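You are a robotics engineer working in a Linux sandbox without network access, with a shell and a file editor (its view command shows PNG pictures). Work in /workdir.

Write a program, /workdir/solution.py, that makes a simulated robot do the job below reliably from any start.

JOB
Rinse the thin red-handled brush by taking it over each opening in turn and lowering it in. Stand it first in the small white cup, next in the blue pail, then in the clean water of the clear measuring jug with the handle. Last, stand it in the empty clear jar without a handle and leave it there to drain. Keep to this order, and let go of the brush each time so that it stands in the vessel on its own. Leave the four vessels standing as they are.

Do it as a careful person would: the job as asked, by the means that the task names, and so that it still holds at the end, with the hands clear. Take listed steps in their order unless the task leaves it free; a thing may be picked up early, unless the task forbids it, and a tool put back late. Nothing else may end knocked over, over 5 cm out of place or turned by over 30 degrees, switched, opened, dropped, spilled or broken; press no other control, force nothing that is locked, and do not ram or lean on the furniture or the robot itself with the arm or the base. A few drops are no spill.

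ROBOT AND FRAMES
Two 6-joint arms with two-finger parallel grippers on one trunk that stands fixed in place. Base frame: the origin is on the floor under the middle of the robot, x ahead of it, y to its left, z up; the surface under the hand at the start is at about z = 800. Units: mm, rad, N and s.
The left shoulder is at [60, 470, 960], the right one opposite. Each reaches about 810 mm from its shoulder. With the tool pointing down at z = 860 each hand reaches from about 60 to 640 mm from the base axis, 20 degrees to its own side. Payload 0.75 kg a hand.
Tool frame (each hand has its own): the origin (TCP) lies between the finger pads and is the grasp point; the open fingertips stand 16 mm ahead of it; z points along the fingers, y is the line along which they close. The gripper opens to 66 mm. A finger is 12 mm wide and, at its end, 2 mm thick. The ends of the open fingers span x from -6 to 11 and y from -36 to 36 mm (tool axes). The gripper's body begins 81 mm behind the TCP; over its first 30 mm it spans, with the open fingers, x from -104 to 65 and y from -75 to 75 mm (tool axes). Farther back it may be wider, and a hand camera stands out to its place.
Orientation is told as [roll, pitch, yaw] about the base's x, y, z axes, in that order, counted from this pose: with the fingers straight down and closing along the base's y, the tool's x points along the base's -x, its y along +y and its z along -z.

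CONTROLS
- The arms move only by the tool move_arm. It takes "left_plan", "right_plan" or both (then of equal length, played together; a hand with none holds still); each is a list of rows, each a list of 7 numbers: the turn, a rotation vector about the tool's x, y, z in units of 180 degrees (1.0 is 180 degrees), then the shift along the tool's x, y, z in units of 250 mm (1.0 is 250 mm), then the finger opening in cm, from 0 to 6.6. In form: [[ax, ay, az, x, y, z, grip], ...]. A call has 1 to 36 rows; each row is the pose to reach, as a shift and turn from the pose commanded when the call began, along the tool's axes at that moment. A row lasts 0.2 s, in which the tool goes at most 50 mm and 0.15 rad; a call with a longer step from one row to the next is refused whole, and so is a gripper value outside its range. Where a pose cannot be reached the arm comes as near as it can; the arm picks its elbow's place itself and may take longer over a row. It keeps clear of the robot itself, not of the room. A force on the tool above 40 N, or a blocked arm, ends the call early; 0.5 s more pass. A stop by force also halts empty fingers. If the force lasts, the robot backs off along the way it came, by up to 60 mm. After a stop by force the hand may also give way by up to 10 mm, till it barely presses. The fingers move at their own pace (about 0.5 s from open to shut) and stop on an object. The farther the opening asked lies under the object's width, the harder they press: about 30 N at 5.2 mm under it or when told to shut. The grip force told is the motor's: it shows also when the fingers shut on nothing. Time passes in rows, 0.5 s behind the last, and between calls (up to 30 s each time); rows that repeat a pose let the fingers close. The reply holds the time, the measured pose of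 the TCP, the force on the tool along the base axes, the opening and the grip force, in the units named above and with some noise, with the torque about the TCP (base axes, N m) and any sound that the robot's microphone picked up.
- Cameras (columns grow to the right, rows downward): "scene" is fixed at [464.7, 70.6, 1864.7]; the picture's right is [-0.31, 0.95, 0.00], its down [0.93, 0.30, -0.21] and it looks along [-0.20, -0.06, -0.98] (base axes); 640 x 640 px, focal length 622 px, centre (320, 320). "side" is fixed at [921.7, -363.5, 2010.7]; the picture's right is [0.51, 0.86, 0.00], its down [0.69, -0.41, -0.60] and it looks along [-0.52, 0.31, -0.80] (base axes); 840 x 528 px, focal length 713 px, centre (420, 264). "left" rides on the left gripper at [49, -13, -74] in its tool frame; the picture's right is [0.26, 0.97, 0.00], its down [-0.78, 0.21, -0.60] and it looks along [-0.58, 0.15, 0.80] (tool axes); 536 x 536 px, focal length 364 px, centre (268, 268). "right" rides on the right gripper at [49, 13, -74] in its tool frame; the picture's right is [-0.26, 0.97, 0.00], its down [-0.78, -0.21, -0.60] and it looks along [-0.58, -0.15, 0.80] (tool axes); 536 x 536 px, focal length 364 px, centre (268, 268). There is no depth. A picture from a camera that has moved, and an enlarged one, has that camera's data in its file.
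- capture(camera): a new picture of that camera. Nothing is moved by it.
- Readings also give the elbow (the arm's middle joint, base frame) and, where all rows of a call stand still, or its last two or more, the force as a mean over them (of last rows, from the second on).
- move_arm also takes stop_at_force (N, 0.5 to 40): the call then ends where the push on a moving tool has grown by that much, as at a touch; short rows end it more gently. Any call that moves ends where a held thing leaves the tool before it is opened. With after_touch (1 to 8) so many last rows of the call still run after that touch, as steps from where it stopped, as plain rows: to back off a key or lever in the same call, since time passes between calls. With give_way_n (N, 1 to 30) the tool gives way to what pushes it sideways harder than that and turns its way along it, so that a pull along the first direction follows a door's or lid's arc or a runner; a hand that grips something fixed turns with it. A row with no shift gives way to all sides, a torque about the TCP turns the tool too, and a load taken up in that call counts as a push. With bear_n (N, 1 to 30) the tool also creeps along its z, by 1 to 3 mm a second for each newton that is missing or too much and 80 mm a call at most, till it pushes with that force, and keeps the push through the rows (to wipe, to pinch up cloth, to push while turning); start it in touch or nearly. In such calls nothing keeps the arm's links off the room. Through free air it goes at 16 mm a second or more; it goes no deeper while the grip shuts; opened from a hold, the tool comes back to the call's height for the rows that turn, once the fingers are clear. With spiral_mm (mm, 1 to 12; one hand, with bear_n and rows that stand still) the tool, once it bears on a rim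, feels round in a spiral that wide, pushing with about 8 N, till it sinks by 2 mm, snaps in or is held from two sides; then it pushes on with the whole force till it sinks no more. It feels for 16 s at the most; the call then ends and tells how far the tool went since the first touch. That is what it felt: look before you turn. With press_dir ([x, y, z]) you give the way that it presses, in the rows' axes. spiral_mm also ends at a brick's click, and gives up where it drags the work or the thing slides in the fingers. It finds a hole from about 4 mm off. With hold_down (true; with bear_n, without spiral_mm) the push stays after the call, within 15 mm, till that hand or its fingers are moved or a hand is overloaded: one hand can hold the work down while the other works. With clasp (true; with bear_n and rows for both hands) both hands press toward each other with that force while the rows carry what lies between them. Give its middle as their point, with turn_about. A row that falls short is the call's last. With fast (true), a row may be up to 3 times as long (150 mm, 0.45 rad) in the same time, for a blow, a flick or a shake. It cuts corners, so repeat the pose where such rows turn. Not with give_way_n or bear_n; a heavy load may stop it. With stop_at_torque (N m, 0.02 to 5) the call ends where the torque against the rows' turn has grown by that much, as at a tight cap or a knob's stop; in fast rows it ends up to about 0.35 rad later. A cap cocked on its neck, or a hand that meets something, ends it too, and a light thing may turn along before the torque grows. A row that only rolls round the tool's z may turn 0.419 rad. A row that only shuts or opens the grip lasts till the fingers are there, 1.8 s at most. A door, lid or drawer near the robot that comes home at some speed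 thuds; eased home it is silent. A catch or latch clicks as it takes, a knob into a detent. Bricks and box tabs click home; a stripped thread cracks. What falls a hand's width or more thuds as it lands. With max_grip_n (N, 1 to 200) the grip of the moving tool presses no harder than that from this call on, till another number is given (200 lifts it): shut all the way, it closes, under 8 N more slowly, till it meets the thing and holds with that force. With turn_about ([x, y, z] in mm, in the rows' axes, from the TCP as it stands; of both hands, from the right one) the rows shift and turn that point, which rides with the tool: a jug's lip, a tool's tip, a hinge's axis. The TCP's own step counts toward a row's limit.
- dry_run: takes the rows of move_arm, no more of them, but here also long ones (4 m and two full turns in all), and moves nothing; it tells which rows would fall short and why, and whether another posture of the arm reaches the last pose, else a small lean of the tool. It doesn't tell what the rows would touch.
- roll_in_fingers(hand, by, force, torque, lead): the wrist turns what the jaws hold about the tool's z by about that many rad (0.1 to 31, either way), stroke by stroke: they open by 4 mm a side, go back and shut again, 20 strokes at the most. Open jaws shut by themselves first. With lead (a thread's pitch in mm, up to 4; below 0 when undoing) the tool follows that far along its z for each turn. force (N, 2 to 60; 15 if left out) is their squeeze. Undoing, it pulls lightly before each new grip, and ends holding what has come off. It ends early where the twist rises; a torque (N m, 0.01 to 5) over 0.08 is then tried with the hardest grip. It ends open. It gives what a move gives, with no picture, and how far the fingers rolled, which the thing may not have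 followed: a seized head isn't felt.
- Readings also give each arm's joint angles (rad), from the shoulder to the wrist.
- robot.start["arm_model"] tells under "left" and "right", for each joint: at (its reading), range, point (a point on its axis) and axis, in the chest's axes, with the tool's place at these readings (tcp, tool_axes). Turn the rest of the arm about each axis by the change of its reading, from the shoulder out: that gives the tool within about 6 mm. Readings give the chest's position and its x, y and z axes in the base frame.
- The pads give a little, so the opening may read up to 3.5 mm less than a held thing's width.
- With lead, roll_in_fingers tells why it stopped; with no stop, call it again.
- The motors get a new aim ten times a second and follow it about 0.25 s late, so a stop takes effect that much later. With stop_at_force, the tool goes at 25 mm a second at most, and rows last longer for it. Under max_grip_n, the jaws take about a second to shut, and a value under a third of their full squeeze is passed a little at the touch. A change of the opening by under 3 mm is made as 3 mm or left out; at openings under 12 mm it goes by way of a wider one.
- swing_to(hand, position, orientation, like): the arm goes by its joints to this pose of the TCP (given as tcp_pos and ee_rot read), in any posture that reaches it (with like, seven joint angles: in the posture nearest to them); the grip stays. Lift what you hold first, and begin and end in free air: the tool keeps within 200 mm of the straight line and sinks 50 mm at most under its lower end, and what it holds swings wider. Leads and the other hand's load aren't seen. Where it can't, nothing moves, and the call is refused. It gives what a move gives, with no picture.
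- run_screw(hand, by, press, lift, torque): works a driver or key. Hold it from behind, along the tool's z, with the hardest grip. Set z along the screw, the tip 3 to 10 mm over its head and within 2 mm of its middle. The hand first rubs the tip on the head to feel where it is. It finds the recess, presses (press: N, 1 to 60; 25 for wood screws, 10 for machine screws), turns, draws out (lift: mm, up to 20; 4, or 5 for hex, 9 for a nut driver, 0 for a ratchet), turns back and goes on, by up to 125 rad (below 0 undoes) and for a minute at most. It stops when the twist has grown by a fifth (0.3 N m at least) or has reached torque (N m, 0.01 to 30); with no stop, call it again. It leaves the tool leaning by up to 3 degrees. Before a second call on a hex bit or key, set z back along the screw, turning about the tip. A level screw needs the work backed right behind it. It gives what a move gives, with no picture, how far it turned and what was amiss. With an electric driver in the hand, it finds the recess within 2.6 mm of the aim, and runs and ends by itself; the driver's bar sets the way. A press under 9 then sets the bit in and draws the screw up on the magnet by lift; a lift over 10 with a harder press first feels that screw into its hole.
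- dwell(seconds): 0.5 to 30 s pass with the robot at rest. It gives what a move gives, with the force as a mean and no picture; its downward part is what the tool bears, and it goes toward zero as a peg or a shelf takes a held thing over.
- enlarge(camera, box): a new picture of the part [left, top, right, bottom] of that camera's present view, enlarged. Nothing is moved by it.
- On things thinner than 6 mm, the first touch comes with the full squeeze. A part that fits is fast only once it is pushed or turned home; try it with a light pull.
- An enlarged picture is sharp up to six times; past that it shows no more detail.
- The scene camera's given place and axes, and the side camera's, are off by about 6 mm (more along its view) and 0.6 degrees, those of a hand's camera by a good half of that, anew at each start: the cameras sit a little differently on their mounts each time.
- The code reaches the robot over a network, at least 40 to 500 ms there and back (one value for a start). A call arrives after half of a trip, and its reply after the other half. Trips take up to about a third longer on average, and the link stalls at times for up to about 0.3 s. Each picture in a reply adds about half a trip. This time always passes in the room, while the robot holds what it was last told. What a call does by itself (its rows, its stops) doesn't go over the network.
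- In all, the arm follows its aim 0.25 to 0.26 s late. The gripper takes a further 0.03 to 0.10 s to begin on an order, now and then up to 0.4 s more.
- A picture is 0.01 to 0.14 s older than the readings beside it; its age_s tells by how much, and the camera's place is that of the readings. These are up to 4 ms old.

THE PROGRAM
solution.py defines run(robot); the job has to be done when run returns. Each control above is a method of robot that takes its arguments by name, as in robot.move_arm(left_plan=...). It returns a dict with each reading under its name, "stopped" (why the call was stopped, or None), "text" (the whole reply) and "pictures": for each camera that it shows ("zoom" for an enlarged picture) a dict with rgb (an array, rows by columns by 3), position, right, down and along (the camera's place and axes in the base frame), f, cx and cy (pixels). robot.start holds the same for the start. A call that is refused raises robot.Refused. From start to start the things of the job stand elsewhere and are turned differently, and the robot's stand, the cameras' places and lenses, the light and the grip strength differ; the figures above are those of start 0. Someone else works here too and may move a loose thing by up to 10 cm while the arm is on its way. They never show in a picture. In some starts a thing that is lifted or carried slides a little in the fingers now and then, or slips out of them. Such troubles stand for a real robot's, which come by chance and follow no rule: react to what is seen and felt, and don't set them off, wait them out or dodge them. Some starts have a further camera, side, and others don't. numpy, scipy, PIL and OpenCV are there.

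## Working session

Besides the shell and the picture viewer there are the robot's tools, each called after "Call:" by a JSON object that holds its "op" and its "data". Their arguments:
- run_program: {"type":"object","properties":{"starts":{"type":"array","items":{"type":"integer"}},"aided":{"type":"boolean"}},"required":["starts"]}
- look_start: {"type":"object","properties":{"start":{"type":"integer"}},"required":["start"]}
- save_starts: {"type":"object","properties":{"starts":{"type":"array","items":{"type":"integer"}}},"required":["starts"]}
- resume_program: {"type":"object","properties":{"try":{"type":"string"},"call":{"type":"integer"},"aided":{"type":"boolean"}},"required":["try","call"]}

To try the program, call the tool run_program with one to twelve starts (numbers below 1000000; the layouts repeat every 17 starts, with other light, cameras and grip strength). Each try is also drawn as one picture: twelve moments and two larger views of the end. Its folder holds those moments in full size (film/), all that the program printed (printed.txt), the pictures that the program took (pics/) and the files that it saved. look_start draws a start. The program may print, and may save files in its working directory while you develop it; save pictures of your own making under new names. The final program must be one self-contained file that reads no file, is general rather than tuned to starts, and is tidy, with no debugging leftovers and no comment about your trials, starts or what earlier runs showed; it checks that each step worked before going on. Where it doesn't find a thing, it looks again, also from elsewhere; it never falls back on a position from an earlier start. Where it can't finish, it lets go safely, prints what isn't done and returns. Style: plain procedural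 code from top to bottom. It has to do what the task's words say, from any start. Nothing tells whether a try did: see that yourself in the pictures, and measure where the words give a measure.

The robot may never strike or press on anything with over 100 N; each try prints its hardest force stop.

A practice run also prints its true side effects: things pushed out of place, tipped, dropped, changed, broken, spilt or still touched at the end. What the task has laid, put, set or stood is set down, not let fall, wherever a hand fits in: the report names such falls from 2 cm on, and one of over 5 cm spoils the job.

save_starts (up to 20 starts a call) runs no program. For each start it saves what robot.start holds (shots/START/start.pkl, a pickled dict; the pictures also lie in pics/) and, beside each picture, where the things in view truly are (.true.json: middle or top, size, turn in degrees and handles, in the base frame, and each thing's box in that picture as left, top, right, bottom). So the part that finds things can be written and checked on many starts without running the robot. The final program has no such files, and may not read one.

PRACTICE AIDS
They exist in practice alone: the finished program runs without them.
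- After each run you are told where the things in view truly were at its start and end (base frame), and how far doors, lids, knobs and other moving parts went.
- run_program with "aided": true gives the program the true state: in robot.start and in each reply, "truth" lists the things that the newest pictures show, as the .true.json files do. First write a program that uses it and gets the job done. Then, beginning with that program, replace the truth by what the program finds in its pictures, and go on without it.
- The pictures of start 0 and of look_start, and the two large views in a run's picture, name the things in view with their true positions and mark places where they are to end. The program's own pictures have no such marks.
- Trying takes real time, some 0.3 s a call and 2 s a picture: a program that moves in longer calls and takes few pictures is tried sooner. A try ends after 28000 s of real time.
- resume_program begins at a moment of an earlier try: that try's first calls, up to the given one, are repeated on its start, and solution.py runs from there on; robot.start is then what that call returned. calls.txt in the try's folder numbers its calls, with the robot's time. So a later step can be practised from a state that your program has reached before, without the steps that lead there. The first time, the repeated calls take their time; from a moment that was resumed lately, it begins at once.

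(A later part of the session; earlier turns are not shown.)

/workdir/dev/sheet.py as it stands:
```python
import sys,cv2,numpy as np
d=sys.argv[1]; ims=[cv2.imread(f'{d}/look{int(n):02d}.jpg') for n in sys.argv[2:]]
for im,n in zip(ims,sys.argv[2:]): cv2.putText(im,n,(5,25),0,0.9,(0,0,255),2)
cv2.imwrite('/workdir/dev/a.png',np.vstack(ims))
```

Call:
{"op": "run_program", "data": {"starts": [2000,2001,2002,2003,2004,2005,2006,2007,2008,2009,2010,2011]}}

```text
start 2000: the program ran to its end; ended at 392 s after 235 calls; force stops 0; side effects: none; picture: runs/011_start2000/film.png
truly, at the start (base frame, mm): red round brush middle [300.0, -120.0, 805.0], turned 90.0 degrees; mixing cup middle [478.0, -215.0, 836.0], turned 33.0 degrees; water pail middle [418.0, 50.0, 856.0], turned 90.0 degrees; measuring jug middle [430.0, 265.0, 872.0], turned 90.0 degrees; clear water jar middle [270.0, 232.0, 885.0], turned -148.0 degrees; pail's wire loop middle [322.0, 45.0, 898.0], turned to -0.0 degrees (shut 0.0, open 85.0)
truly, at the end (base frame, mm): red round brush middle [264.0, 221.0, 901.0], turned 57.0 degrees; mixing cup middle [478.0, -215.0, 836.0], turned 33.0 degrees; water pail middle [418.0, 50.0, 856.0], turned 90.0 degrees; measuring jug middle [430.0, 265.0, 872.0], turned 90.0 degrees; clear water jar middle [270.0, 232.0, 885.0], turned -148.0 degrees; hair dryer middle [591.0, -620.0, 835.0], turned 0.0 degrees; hair dryer cord middle [384.0, -675.0, 807.0]; hair dryer plug middle [270.0, -848.0, 930.0], turned 180.0 degrees
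truly, parts that move: pail's wire loop turns from 0 (shut) to 85 (open) degrees: -0 at the start, -0 to -0 on the way, -0 at the end; dryer switch slides from 0 (shut) to 13 (open) mm: 0 at the start, 0 to 0 on the way, 0 at the end
Done: the brush has stood in the cup, the pail and the jug, and is left in the jar.

start 2001: the program ran to its end; ended at 470 s after 234 calls; force stops 0; side effects: none; picture: runs/011_start2001/film.png
truly, at the start (base frame, mm): red round brush middle [400.0, -170.0, 805.0], turned 90.0 degrees; mixing cup middle [485.0, -244.0, 836.0], turned 127.0 degrees; water pail middle [518.0, 0.0, 856.0], turned 90.0 degrees; measuring jug middle [518.0, 254.0, 872.0], turned -175.0 degrees; clear water jar middle [380.0, 120.0, 885.0], turned 90.0 degrees; pail's wire loop middle [422.0, -5.0, 898.0], turned to -0.0 degrees (shut 0.0, open 85.0)
truly, at the end (base frame, mm): red round brush middle [378.0, 111.0, 900.0], turned 75.0 degrees; mixing cup middle [485.0, -244.0, 836.0], turned 127.0 degrees; water pail middle [517.0, 1.0, 856.0], turned 90.0 degrees; measuring jug middle [518.0, 254.0, 872.0], turned -175.0 degrees; clear water jar middle [380.0, 120.0, 885.0], turned 90.0 degrees; hair dryer cord middle [485.0, -725.0, 807.0]; hair dryer middle [691.0, -670.0, 835.0], turned 0.0 degrees
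truly, parts that move: pail's wire loop turns from 0 (shut) to 85 (open) degrees: -0 at the start, -0 to -0 on the way, -0 at the end; dryer switch slides from 0 (shut) to 13 (open) mm: 0 at the start, 0 to 0 on the way, 0 at the end
Done: the brush has stood in the cup, the pail and the jug, and is left in the jar.

start 2002: the program ran to its end; ended at 434 s after 221 calls; force stops 0; side effects: none; picture: runs/011_start2002/film.png
truly, at the start (base frame, mm): red round brush middle [350.0, -120.0, 805.0], turned 90.0 degrees; mixing cup middle [434.0, -88.0, 836.0], turned 9.0 degrees; water pail middle [468.0, 50.0, 856.0], turned 90.0 degrees; measuring jug middle [491.0, 343.0, 872.0], turned 97.0 degrees; clear water jar middle [321.0, 233.0, 885.0], turned -3.0 degrees; pail's wire loop middle [372.0, 45.0, 898.0], turned to -0.0 degrees (shut 0.0, open 85.0); hair dryer cord middle [434.0, -675.0, 807.0]
truly, at the end (base frame, mm): red round brush middle [320.0, 224.0, 900.0], turned 86.0 degrees; mixing cup middle [433.0, -89.0, 836.0], turned 11.0 degrees; water pail middle [468.0, 50.0, 856.0], turned 90.0 degrees; measuring jug middle [491.0, 343.0, 872.0], turned 97.0 degrees; clear water jar middle [321.0, 233.0, 885.0], turned -3.0 degrees; hair dryer cord middle [434.0, -675.0, 807.0]; hair dryer middle [641.0, -620.0, 835.0], turned 0.0 degrees; hair dryer plug middle [320.0, -848.0, 930.0], turned 180.0 degrees
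truly, parts that move: pail's wire loop turns from 0 (shut) to 85 (open) degrees: -0 at the start, -0 to -0 on the way, -0 at the end; dryer switch slides from 0 (shut) to 13 (open) mm: 0 at the start, 0 to 0 on the way, 0 at the end
Done: the brush has stood in the cup, the pail and the jug, and is left in the jar.

start 2003: the program ran to its end; ended at 512 s after 237 calls; force stops 0; side effects: none; picture: runs/011_start2003/film.png
truly, at the start (base frame, mm): red round brush middle [300.0, -170.0, 805.0], turned 90.0 degrees; mixing cup middle [456.0, -189.0, 836.0], turned 99.0 degrees; water pail middle [418.0, 0.0, 856.0], turned 90.0 degrees; measuring jug middle [392.0, 312.0, 872.0], turned 158.0 degrees; clear water jar middle [280.0, 120.0, 885.0], turned 90.0 degrees; pail's wire loop middle [322.0, -5.0, 898.0], turned to -0.0 degrees (shut 0.0, open 85.0)
truly, at the end (base frame, mm): red round brush middle [277.0, 112.0, 899.0], turned 62.0 degrees; mixing cup middle [456.0, -189.0, 836.0], turned 99.0 degrees; water pail middle [418.0, 0.0, 856.0], turned 90.0 degrees; measuring jug middle [392.0, 312.0, 872.0], turned 158.0 degrees; clear water jar middle [280.0, 120.0, 885.0], turned 90.0 degrees; hair dryer middle [591.0, -670.0, 835.0], turned 0.0 degrees; hair dryer cord middle [385.0, -725.0, 807.0]
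truly, parts that move: pail's wire loop turns from 0 (shut) to 85 (open) degrees: -0 at the start, -0 to -0 on the way, -0 at the end
Done: the brush has stood in the cup, the pail and the jug, and is left in the jar.

start 2004: the program ran to its end; ended at 468 s after 227 calls; force stops 0; side effects: none; picture: runs/011_start2004/film.png
truly, at the start (base frame, mm): red round brush middle [400.0, -170.0, 805.0], turned 90.0 degrees; mixing cup middle [511.0, -238.0, 836.0], turned 36.0 degrees; water pail middle [521.0, -34.0, 856.0], turned -94.0 degrees; measuring jug middle [558.0, 192.0, 872.0], turned 92.0 degrees; clear water jar middle [368.0, 164.0, 885.0], turned -104.0 degrees; pail's wire loop middle [617.0, -36.0, 898.0], turned to -0.0 degrees (shut 0.0, open 85.0)
truly, at the end (base frame, mm): red round brush middle [369.0, 172.0, 899.0], turned -74.0 degrees; mixing cup middle [509.0, -239.0, 836.0], turned 36.0 degrees; water pail middle [519.0, -34.0, 856.0], turned -93.0 degrees; measuring jug middle [557.0, 192.0, 872.0], turned 92.0 degrees; clear water jar middle [368.0, 163.0, 885.0], turned -104.0 degrees; hair dryer cord middle [484.0, -725.0, 807.0]; dryer switch middle [653.0, -679.0, 855.0], slid to 0.0 (shut 0.0, open 13.0); hair dryer middle [691.0, -670.0, 835.0], turned 0.0 degrees
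truly, parts that move: pail's wire loop turns from 0 (shut) to 85 (open) degrees: -0 at the start, -0 to -0 on the way, -0 at the end; dryer switch slides from 0 (shut) to 13 (open) mm: 0 at the start, 0 to 0 on the way, 0 at the end
Done: the brush has stood in the cup, the pail and the jug, and is left in the jar.

start 2005: the program ran to its end; ended at 520 s after 251 calls; force stops 0; side effects: none; picture: runs/011_start2005/film.png
truly, at the start (base frame, mm): red round brush middle [400.0, -120.0, 805.0], turned 90.0 degrees; mixing cup middle [500.0, -95.0, 836.0], turned -70.0 degrees; water pail middle [518.0, 50.0, 856.0], turned 90.0 degrees; measuring jug middle [460.0, 369.0, 872.0], turned 124.0 degrees; clear water jar middle [360.0, 78.0, 885.0], turned -9.0 degrees; pail's wire loop middle [422.0, 45.0, 898.0], turned to -0.0 degrees (shut 0.0, open 85.0)
truly, at the end (base frame, mm): red round brush middle [356.0, 84.0, 899.0], turned -64.0 degrees; mixing cup middle [501.0, -94.0, 836.0], turned -69.0 degrees; water pail middle [517.0, 51.0, 856.0], turned 90.0 degrees; measuring jug middle [458.0, 363.0, 872.0], turned 127.0 degrees; clear water jar middle [361.0, 77.0, 885.0], turned -9.0 degrees; hair dryer cord middle [484.0, -675.0, 807.0]; hair dryer plug middle [370.0, -848.0, 930.0], turned 180.0 degrees; hair dryer middle [691.0, -620.0, 835.0], turned 0.0 degrees
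truly, parts that move: pail's wire loop turns from 0 (shut) to 85 (open) degrees: -0 at the start, -0 to -0 on the way, -0 at the end; dryer switch slides from 0 (shut) to 13 (open) mm: 0 at the start, 0 to 0 on the way, 0 at the end
Done: the brush has stood in the cup, the pail and the jug, and is left in the jar.

start 2006: the program ran to its end; ended at 382 s after 222 calls; force stops 0; side effects: none; picture: runs/011_start2006/film.png
truly, at the start (base frame, mm): red round brush middle [350.0, -220.0, 805.0], turned 90.0 degrees; mixing cup middle [434.0, -233.0, 836.0], turned 59.0 degrees; water pail middle [468.0, -50.0, 856.0], turned 90.0 degrees; measuring jug middle [480.0, 165.0, 872.0], turned 90.0 degrees; clear water jar middle [310.0, 169.0, 885.0], turned 101.0 degrees; pail's wire loop middle [372.0, -55.0, 898.0], turned to -0.0 degrees (shut 0.0, open 85.0)
truly, at the end (base frame, mm): red round brush middle [303.0, 171.0, 900.0], turned -15.0 degrees; mixing cup middle [433.0, -233.0, 836.0], turned 60.0 degrees; water pail middle [468.0, -50.0, 856.0], turned 90.0 degrees; measuring jug middle [480.0, 165.0, 872.0], turned 90.0 degrees; clear water jar middle [310.0, 169.0, 885.0], turned 101.0 degrees; hair dryer middle [641.0, -720.0, 835.0], turned 0.0 degrees; hair dryer cord middle [434.0, -775.0, 807.0]
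truly, parts that move: pail's wire loop turns from 0 (shut) to 85 (open) degrees: -0 at the start, -0 to -0 on the way, -0 at the end
Done: the brush has stood in the cup, the pail and the jug, and is left in the jar.

start 2007: the program ran to its end; ended at 379 s after 218 calls; force stops 0; side effects: none; picture: runs/011_start2007/film.png
truly, at the start (base frame, mm): red round brush middle [300.0, -120.0, 805.0], turned 90.0 degrees; mixing cup middle [434.0, -262.0, 836.0], turned 173.0 degrees; water pail middle [418.0, 50.0, 856.0], turned 90.0 degrees; measuring jug middle [419.0, 304.0, 872.0], turned 111.0 degrees; clear water jar middle [259.0, 243.0, 885.0], turned -5.0 degrees; pail's wire loop middle [322.0, 45.0, 898.0], turned to -0.0 degrees (shut 0.0, open 85.0); hair dryer cord middle [384.0, -675.0, 807.0]; dryer switch middle [553.0, -629.0, 855.0], slid to 0.0 (shut 0.0, open 13.0); hair dryer middle [591.0, -620.0, 835.0], turned 0.0 degrees
truly, at the end (base frame, mm): red round brush middle [255.0, 235.0, 899.0], turned 76.0 degrees; mixing cup middle [433.0, -262.0, 836.0], turned 174.0 degrees; water pail middle [418.0, 50.0, 856.0], turned 90.0 degrees; measuring jug middle [419.0, 304.0, 872.0], turned 111.0 degrees; clear water jar middle [259.0, 243.0, 885.0], turned -5.0 degrees; hair dryer middle [591.0, -620.0, 835.0], turned 0.0 degrees; hair dryer cord middle [384.0, -675.0, 807.0]; hair dryer plug middle [270.0, -848.0, 930.0], turned 180.0 degrees
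truly, parts that move: pail's wire loop turns from 0 (shut) to 85 (open) degrees: -0 at the start, -0 to -0 on the way, -0 at the end; dryer switch slides from 0 (shut) to 13 (open) mm: 0 at the start, 0 to 0 on the way, 0 at the end
Done: the brush has stood in the cup, the pail and the jug, and is left in the jar.

start 2008: the program ran to its end; ended at 446 s after 233 calls; force stops 0; side effects: none; picture: runs/011_start2008/film.png
truly, at the start (base frame, mm): red round brush middle [300.0, -220.0, 805.0], turned 90.0 degrees; mixing cup middle [396.0, -194.0, 836.0], turned 15.0 degrees; water pail middle [409.0, -36.0, 856.0], turned -179.0 degrees; measuring jug middle [430.0, 165.0, 872.0], turned 90.0 degrees; clear water jar middle [275.0, 113.0, 885.0], turned -3.0 degrees; pail's wire loop middle [416.0, -132.0, 898.0], turned to -0.0 degrees (shut 0.0, open 85.0)
truly, at the end (base frame, mm): red round brush middle [266.0, 111.0, 899.0], turned 25.0 degrees; mixing cup middle [397.0, -194.0, 836.0], turned 16.0 degrees; water pail middle [409.0, -36.0, 856.0], turned -179.0 degrees; measuring jug middle [430.0, 165.0, 872.0], turned 90.0 degrees; clear water jar middle [275.0, 113.0, 885.0], turned -3.0 degrees; hair dryer middle [591.0, -720.0, 835.0], turned 0.0 degrees; hair dryer cord middle [384.0, -775.0, 807.0]
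truly, parts that move: pail's wire loop turns from 0 (shut) to 85 (open) degrees: -0 at the start, -0 to -0 on the way, -0 at the end
Done: the brush has stood in the cup, the pail and the jug, and is left in the jar.

start 2009: the program ran to its end; ended at 446 s after 219 calls; force stops 0; side effects: none; picture: runs/011_start2009/film.png
truly, at the start (base frame, mm): red round brush middle [350.0, -170.0, 805.0], turned 90.0 degrees; mixing cup middle [427.0, -288.0, 836.0], turned 154.0 degrees; water pail middle [468.0, 0.0, 856.0], turned 90.0 degrees; measuring jug middle [418.0, 301.0, 872.0], turned -33.0 degrees; clear water jar middle [330.0, 120.0, 885.0], turned 90.0 degrees; pail's wire loop middle [372.0, -5.0, 898.0], turned to -0.0 degrees (shut 0.0, open 85.0)
truly, at the end (base frame, mm): red round brush middle [319.0, 122.0, 901.0], turned -26.0 degrees; mixing cup middle [426.0, -288.0, 836.0], turned 155.0 degrees; water pail middle [467.0, 0.0, 856.0], turned 90.0 degrees; measuring jug middle [418.0, 301.0, 872.0], turned -33.0 degrees; clear water jar middle [330.0, 120.0, 885.0], turned 90.0 degrees; hair dryer middle [641.0, -670.0, 835.0], turned 0.0 degrees; hair dryer cord middle [434.0, -725.0, 807.0]
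truly, parts that move: pail's wire loop turns from 0 (shut) to 85 (open) degrees: -0 at the start, -0 to -0 on the way, -0 at the end; dryer switch slides from 0 (shut) to 13 (open) mm: 0 at the start, 0 to 0 on the way, 0 at the end
Done: the brush has stood in the cup, the pail and the jug, and is left in the jar.

start 2010: the program ran to its end; ended at 405 s after 222 calls; force stops 0; side effects: none; picture: runs/011_start2010/film.png
truly, at the start (base frame, mm): red round brush middle [350.0, -220.0, 805.0], turned 90.0 degrees; mixing cup middle [519.0, -214.0, 836.0], turned -55.0 degrees; water pail middle [468.0, -50.0, 856.0], turned 90.0 degrees; measuring jug middle [449.0, 237.0, 872.0], turned -91.0 degrees; clear water jar middle [306.0, 78.0, 885.0], turned 86.0 degrees; pail's wire loop middle [372.0, -55.0, 898.0], turned to -0.0 degrees (shut 0.0, open 85.0)
truly, at the end (base frame, mm): red round brush middle [314.0, 76.0, 900.0], turned 161.0 degrees; mixing cup middle [517.0, -214.0, 836.0], turned -53.0 degrees; water pail middle [468.0, -50.0, 856.0], turned 90.0 degrees; measuring jug middle [449.0, 238.0, 872.0], turned -90.0 degrees; clear water jar middle [306.0, 78.0, 885.0], turned 87.0 degrees; hair dryer middle [641.0, -720.0, 835.0], turned 0.0 degrees; hair dryer cord middle [434.0, -775.0, 807.0]
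truly, parts that move: pail's wire loop turns from 0 (shut) to 85 (open) degrees: -0 at the start, -0 to -0 on the way, -0 at the end
Done: the brush has stood in the cup, the pail and the jug, and is left in the jar.

start 2011: the program ran to its end; ended at 467 s after 223 calls; force stops 0; side effects: none; picture: runs/011_start2011/film.png
truly, at the start (base frame, mm): red round brush middle [350.0, -170.0, 805.0], turned 90.0 degrees; mixing cup middle [486.0, -231.0, 836.0], turned -20.0 degrees; water pail middle [468.0, 0.0, 856.0], turned 90.0 degrees; measuring jug middle [460.0, 312.0, 872.0], turned 53.0 degrees; clear water jar middle [330.0, 120.0, 885.0], turned 90.0 degrees; pail's wire loop middle [372.0, -5.0, 898.0], turned to -0.0 degrees (shut 0.0, open 85.0)
truly, at the end (base frame, mm): red round brush middle [325.0, 114.0, 899.0], turned 35.0 degrees; mixing cup middle [485.0, -231.0, 836.0], turned -20.0 degrees; water pail middle [468.0, 0.0, 856.0], turned 90.0 degrees; measuring jug middle [460.0, 312.0, 872.0], turned 53.0 degrees; clear water jar middle [331.0, 120.0, 885.0], turned 90.0 degrees; hair dryer middle [641.0, -670.0, 835.0], turned 0.0 degrees; hair dryer cord middle [434.0, -725.0, 807.0]
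truly, parts that move: pail's wire loop turns from 0 (shut) to 85 (open) degrees: -0 at the start, -0 to -0 on the way, -0 at the end; dryer switch slides from 0 (shut) to 13 (open) mm: 0 at the start, 0 to 0 on the way, 0 at the end
Done: the brush has stood in the cup, the pail and the jug, and is left in the jar.
```

```bash
cd /workdir; cp -r src dev/src_v3; python dev/brief.py runs/011_* | grep -v "plan_\|survey True\|transfer ===.*True" | cut -c1-250; ls runs/011_start2000 runs/011_start2000/film | head -70 | tr '\n' ' '; head -30 runs/011_start2000/calls.txt | cut -c1-200
```

```text
##### runs/011_start2000
 32 68.7 slide_to True err [0.7 0.3 5.4] 0.4 deg F [0. -3. 16.] 
 33 70.3 feel_down ends [-0.4 -1.2 -0.8] 
135 243.9 slide_to True err [-1.9 0.2 -5.5] 0.4 deg F [2. -4. 6.] 
136 245.8 slide_to True err [1.6 -2. 5.6] 0.7 deg F [-1. 2. -8.] 
##### runs/011_start2001
 33 82.9 feel_down ends [0.2 1.9 1.6] 
138 290.8 slide_to True err [-4. -3.2 -5.8] 0.9 deg F [2. -1. -8.] 
171 349.8 LOOK 26 False brush [31, 11, 40] others [72, 39] strain 4 vis [898 834 228] seen pail,cup,jar,jug | tip [543.3 283.5 802.4] lean 30 in jug
171 349.8 transfer =========== jar False t3.5
##### runs/011_start2002
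 32 76.6 feel_down ends [-0.9 0.4 1.6] 
##### runs/011_start2003
 32 84.0 slide_to True err [1. 1.1 5.5] 0.5 deg F [-1. -4. 22.] 
 33 86.0 feel_down ends [0.3 0.8 1. ] 
 98 221.8 LOOK 14 True brush [18, 43, 19] others [62] strain 8 vis [527 248 606] seen pail,jar,cup,jug held [-50.9 0.3 -34.7] 53 tipshift [3.5 -1. 10.4] w 8.2 | tip [429.8 3.9 939.9] lean 50 in None
114 254.4 LOOK 17 True brush [7, 37, 8] others [46] strain 1 vis [434 54 494] seen pail,jar,cup,jug held [-58.9 1. -28.6] 61 tipshift [3.7 -0.8 -10.7] w 8.2 | tip [485.8 -0.9 812.1] lean 54 in pail
##### runs/011_start2004
 34 84.2 feel_down ends [-0.5 1.3 -0.6] 
 88 192.0 slide_to True err [-2. -2.9 -5.3] 0.6 deg F [-0. -1. -10.] 
100 215.8 slide_to True err [0.2 -1.4 -5.4] 0.6 deg F [-20. -22. -11.] 
127 276.9 travel left True q [-1.3 0.7 1.7 1.9 1.2 -2.4] err [1.2 -0.7 -6.6] margin -4 
132 284.9 slide_to True err [0.1 -3.9 5.1] 0.6 deg F [-7. 14. 5.] 
##### runs/011_start2005
 31 76.0 slide_to True err [2.3 0.9 5.3] 0.9 deg F [7. -1. 12.] 
 32 77.9 feel_down ends [1.2 0.5 -0.4] 
 84 188.7 slide_to True err [1.1 0.6 -9.8] 0.7 deg F [-0. 0. -9.] 
183 391.5 set_fingers left True 0.0 F [-4. 0. 3.] 
185 395.3 transfer =========== jar False t11.6
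193 406.8 LOOK 29 False brush [48, 35, 25] others [-30, 91] strain 5 vis [966 917 857] seen jug,pail,jar,cup MOVED jug [-2. -5.4] | tip [492.8 308.8 802.3] lean 34 in jug
##### runs/011_start2006
 33 70.0 feel_down ends [1. -0.1 0. ] 
##### runs/011_start2007
 32 68.6 feel_down ends [-0.2 1.4 4.8] 
134 252.1 slide_to True err [-1.7 0. -5.9] 0.5 deg F [-2. 3. -9.] 
##### runs/011_start2008
 32 78.7 feel_down ends [-0.7 0.3 1.6] 
143 295.5 slide_to True err [-0.5 3. -5.1] 1.2 deg F [-8. 16. 1.] 
##### runs/011_start2009
 32 79.0 slide_to True err [0.8 0.4 5.3] 0.5 deg F [-2. -3. 15.] 
 33 81.1 feel_down ends [0.3 0.2 3.6] 
 94 202.1 LOOK 14 True brush [22, 33, 33] others [72] strain 6 vis [774 140 653] seen jug,pail,jar,cup held [40.8 -0.6 -20.5] -54 tipshift [-3.1 -1.1 8.6] w 7.4 | tip [465.1 4.3 939. ] lean 46 in None
133 285.7 slide_to True err [-2.9 0.5 -8.4] 1.1 deg F [1. -2. -8.] 
##### runs/011_start2010
 32 72.2 feel_down ends [1.2 -1.1 0.3] 
127 244.7 slide_to True err [-1.6 -0.1 -6.3] 0.9 deg F [-21. 22. -3.] 
##### runs/011_start2011
 32 82.8 feel_down ends [2.2 -0.7 0.9] 
 94 213.2 slide_to True err [-1.7 0.7 -6.5] 1.1 deg F [13. 23. 7.] 
139 303.1 slide_to True err [-2.4 2.1 -6. ] 1.0 deg F [-5. 6. -9.] 
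140 307.8 slide_to True err [-1.1 2.4 -7.8] 1.2 deg F [21. -18. 7.] 
runs/011_start2000: calls.txt film film.png log.txt look01.jpg look01.pkl look02.jpg look02.pkl look03.jpg look03.pkl look04.jpg look04.pkl look05.jpg look05.pkl look06.jpg look06.pkl look07.jpg look07.pkl look08.jpg look08.pkl look09.jpg look09.pkl look10.jpg look10.pkl look11.jpg look11.pkl look12.jpg look12.pkl look13.jpg look13.pkl look14.jpg look14.pkl look15.jpg look15.pkl look16.jpg look16.pkl look17.jpg look17.pkl look18.jpg look18.pkl look19.jpg look19.pkl look20.jpg look20.pkl look21.jpg look21.pkl look22.jpg look22.pkl look23.jpg look23.pkl look24.jpg look24.pkl look25.jpg look25.pkl look26.jpg look26.pkl look27.jpg look27.pkl look28.jpg look28.pkl look29.jpg look29.pkl look30.jpg look30.pkl look31.jpg look31.pkl look32.jpg look32.pkl look33.jpg 1 4.4 s move_arm
2 4.5 s capture
3 9.8 s move_arm
4 9.9 s capture
5 12.0 s dwell
6 12.1 s capture
7 12.5 s capture
8 12.7 s capture
9 35.7 s move_arm
10 36.7 s dwell
11 36.8 s capture
12 37.2 s capture
13 37.5 s capture
14 40.9 s move_arm
15 45.9 s move_arm
16 48.2 s move_arm
17 49.4 s dwell
18 49.5 s enlarge
19 49.9 s capture
20 50.2 s enlarge
21 55.0 s move_arm
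22 56.1 s dwell
23 56.1 s enlarge
24 56.5 s capture
25 56.8 s enlarge
26 60.3 s move_arm
27 61.9 s move_arm
28 63.2 s move_arm
29 64.6 s move_arm
30 66.0 s move_arm
```

View /workdir/runs/011_start2005/film.png

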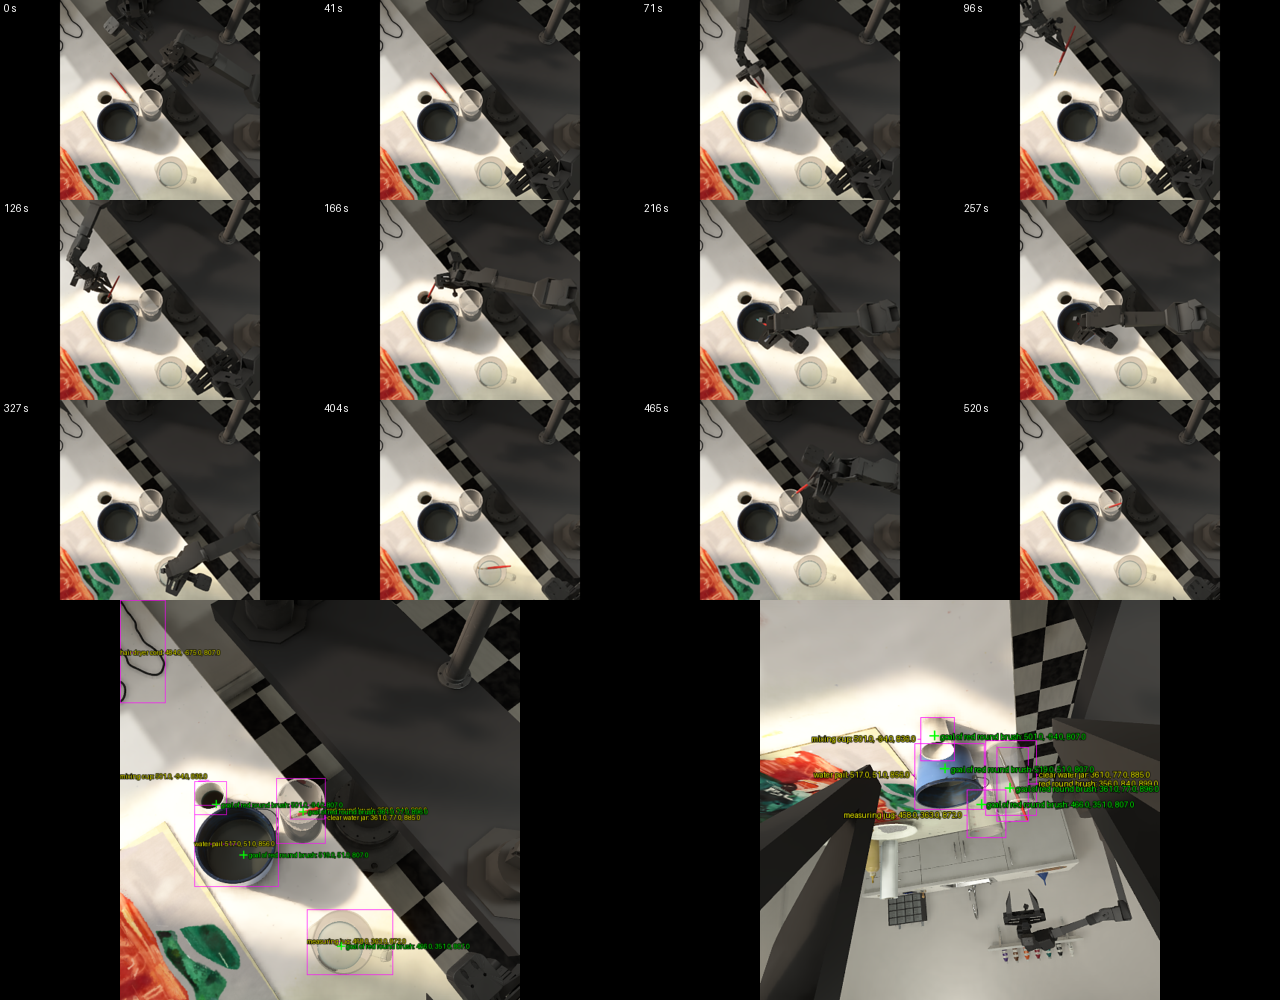

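```bash
cd /workdir; awk '$1>=150 && $1<=193 || /^   {8}/ && p {print; p=1; next} {p=0}' runs/011_start2005/log.txt | cut -c1-200 | head -60; python dev/sheet.py runs/011_start2005 26 27 28 29
```

```text
152 325.2 LOOK 23 True t4.2 sup [[0, 65, 29, 43], [0, 81, 74, 56], [0, 0, 18, 0]] brush [0, 16, 37] others [50] strain 4 vis [333 629  78] seen jug,pail,jar
            left fix [ 0.2 -1.5 -1.7 -0.9 -0.7  0.1] held [-36.7   0.4 -55.2] 36 tipshift [-1.4  0.2 -0.3] w 8.1
            tip [487.1 324.6 826.9] lean 28 in None
153 333.8 slide_to True err [-0.3  0.2 -0. ] 0.1 deg F [-4.  4.  5.] 
157 335.2 LOOK 24 True t4.2 sup [[0, 69, 21, 39], [0, 84, 63, 57], [0, 0, 15, 0]] brush [0, 17, 37] others [53] strain 3 vis [306 617  64] seen jug,pail,jar
            left fix [ 0.7 -1.4 -0.8 -0.6 -0.7 -0. ] held [-36.3  -0.  -55.5] 36 tipshift [-0.   1.4  0.1] w 6.2
            tip [488.5 319.8 802.9] lean 28 in jug
159 345.0 slide_to True err [-0.3 -0.7 -0.2] 0.4 deg F [-0.  0. -9.] 
164 349.4 LOOK 25 True t4.2 sup [[0, 77, 5, 56], [0, 76, 94, 57], [0, 0, 37, 0]] brush [6, 40, 44] others [90, 89] strain 3 vis [306 651 127] seen jug,pail,jar
            left fix [ 0.7 -0.7 -3.4 -0.5  0.   0.3]
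            tip [489.3 315.6 802.7] lean 34 in jug
164 349.4 transfer =========== jug True t34.5
164 349.4 plan_pick jar: left station 20 angle 15 roll 120 t1.6
165 359.2 travel right True q [-0.1 -0.   1.4  0.5  1.8 -1.5] err [-0.8  0.9  0.7] margin 242 
169 360.6 LOOK 26 True t3.1 sup [[58, 214, 4, 82], [58, 92, 115, 70], [0, 0, 38, 0]] brush [8, 32, 49] others [88, 87] strain 6 vis [699 924 128] seen jug,pail,jar,cup
            right fix [ 0.3 -1.9 -0.7 -0.1 -0.1 -0.1]
            tip [488.7 317.1 802.6] lean 34 in jug
171 370.9 travel left True q [ 0.1 -0.3  2.1 -0.4  1.  -0.8] err [-0.2  1.3  1. ] margin 0 
175 372.3 LOOK 27 True t3.1 sup [[0, 74, 143, 54], [0, 65, 101, 58], [0, 0, 49, 0]] brush [48, 35, 31] others [115, 114] strain 8 vis [559 667 184] seen jug,pail,jar
            left fix [ 0.7 -3.  -5.1 -1.   1.  -0.1]
            tip [489.6 312.4 802.9] lean 35 in jug
176 379.9 slide_to True err [-0.6  1.9  0.1] 0.5 deg F [1. 2. 8.] 
177 381.6 slide_to True err [ 0.4 -0.8 -0.6] 0.2 deg F [0. 2. 6.] 
181 383.1 LOOK 28 True t3.5 sup [[0, 79, 124, 56], [0, 64, 102, 55], [0, 0, 51, 0]] brush [37, 37, 29] others [103, 102] strain 6 vis [549 678 169] seen jug,pail,jar
            left fix [-0.7 -2.1 -4.1 -0.3  0.  -0.4]
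            tip [490.8 313.1 802.8] lean 35 in jug
182 390.2 slide_to True err [-0.1  0.8  0. ] 0.3 deg F [0. 2. 7.] 
183 391.5 set_fingers left True 0.0 F [-4.  0.  3.] 
185 395.3 slide_to True err [-0.9 -0.5  0.3] 0.3 deg F [  2.  -1. -11.] 
185 395.3 transfer =========== jar False t11.6
186 397.4 travel right True q [-0.4  0.   1.3  0.5  2.  -1.7] err [-1.   0.4 -2.3] margin 239 
189 405.5 travel left True q [ 0.4  0.   1.3 -0.6  2.   1.8] err [ 0.3  0.4 -0.7] margin 11 
193 406.8 LOOK 29 False t1.8 sup [[55, 213, 126, 86], [64, 110, 95, 73], [6, 135, 48, 78]] brush [48, 35, 25] others [-30, 91] strain 5 vis [966 917 857] seen jug,pail,jar,cup MOVED jug [-2.  -5.4]
            right fix [ 1.4 -1.1 -0.9 -0.1 -0.3  0.1]
            left fix [-0.2  1.2  1.6  0.3 -0.2 -0.3]
            tip [492.8 308.8 802.3] lean 34 in jug
193 406.8 survey True t1.9
193 406.8 plan_pick jar: left station 20 angle 15 roll 135 
```

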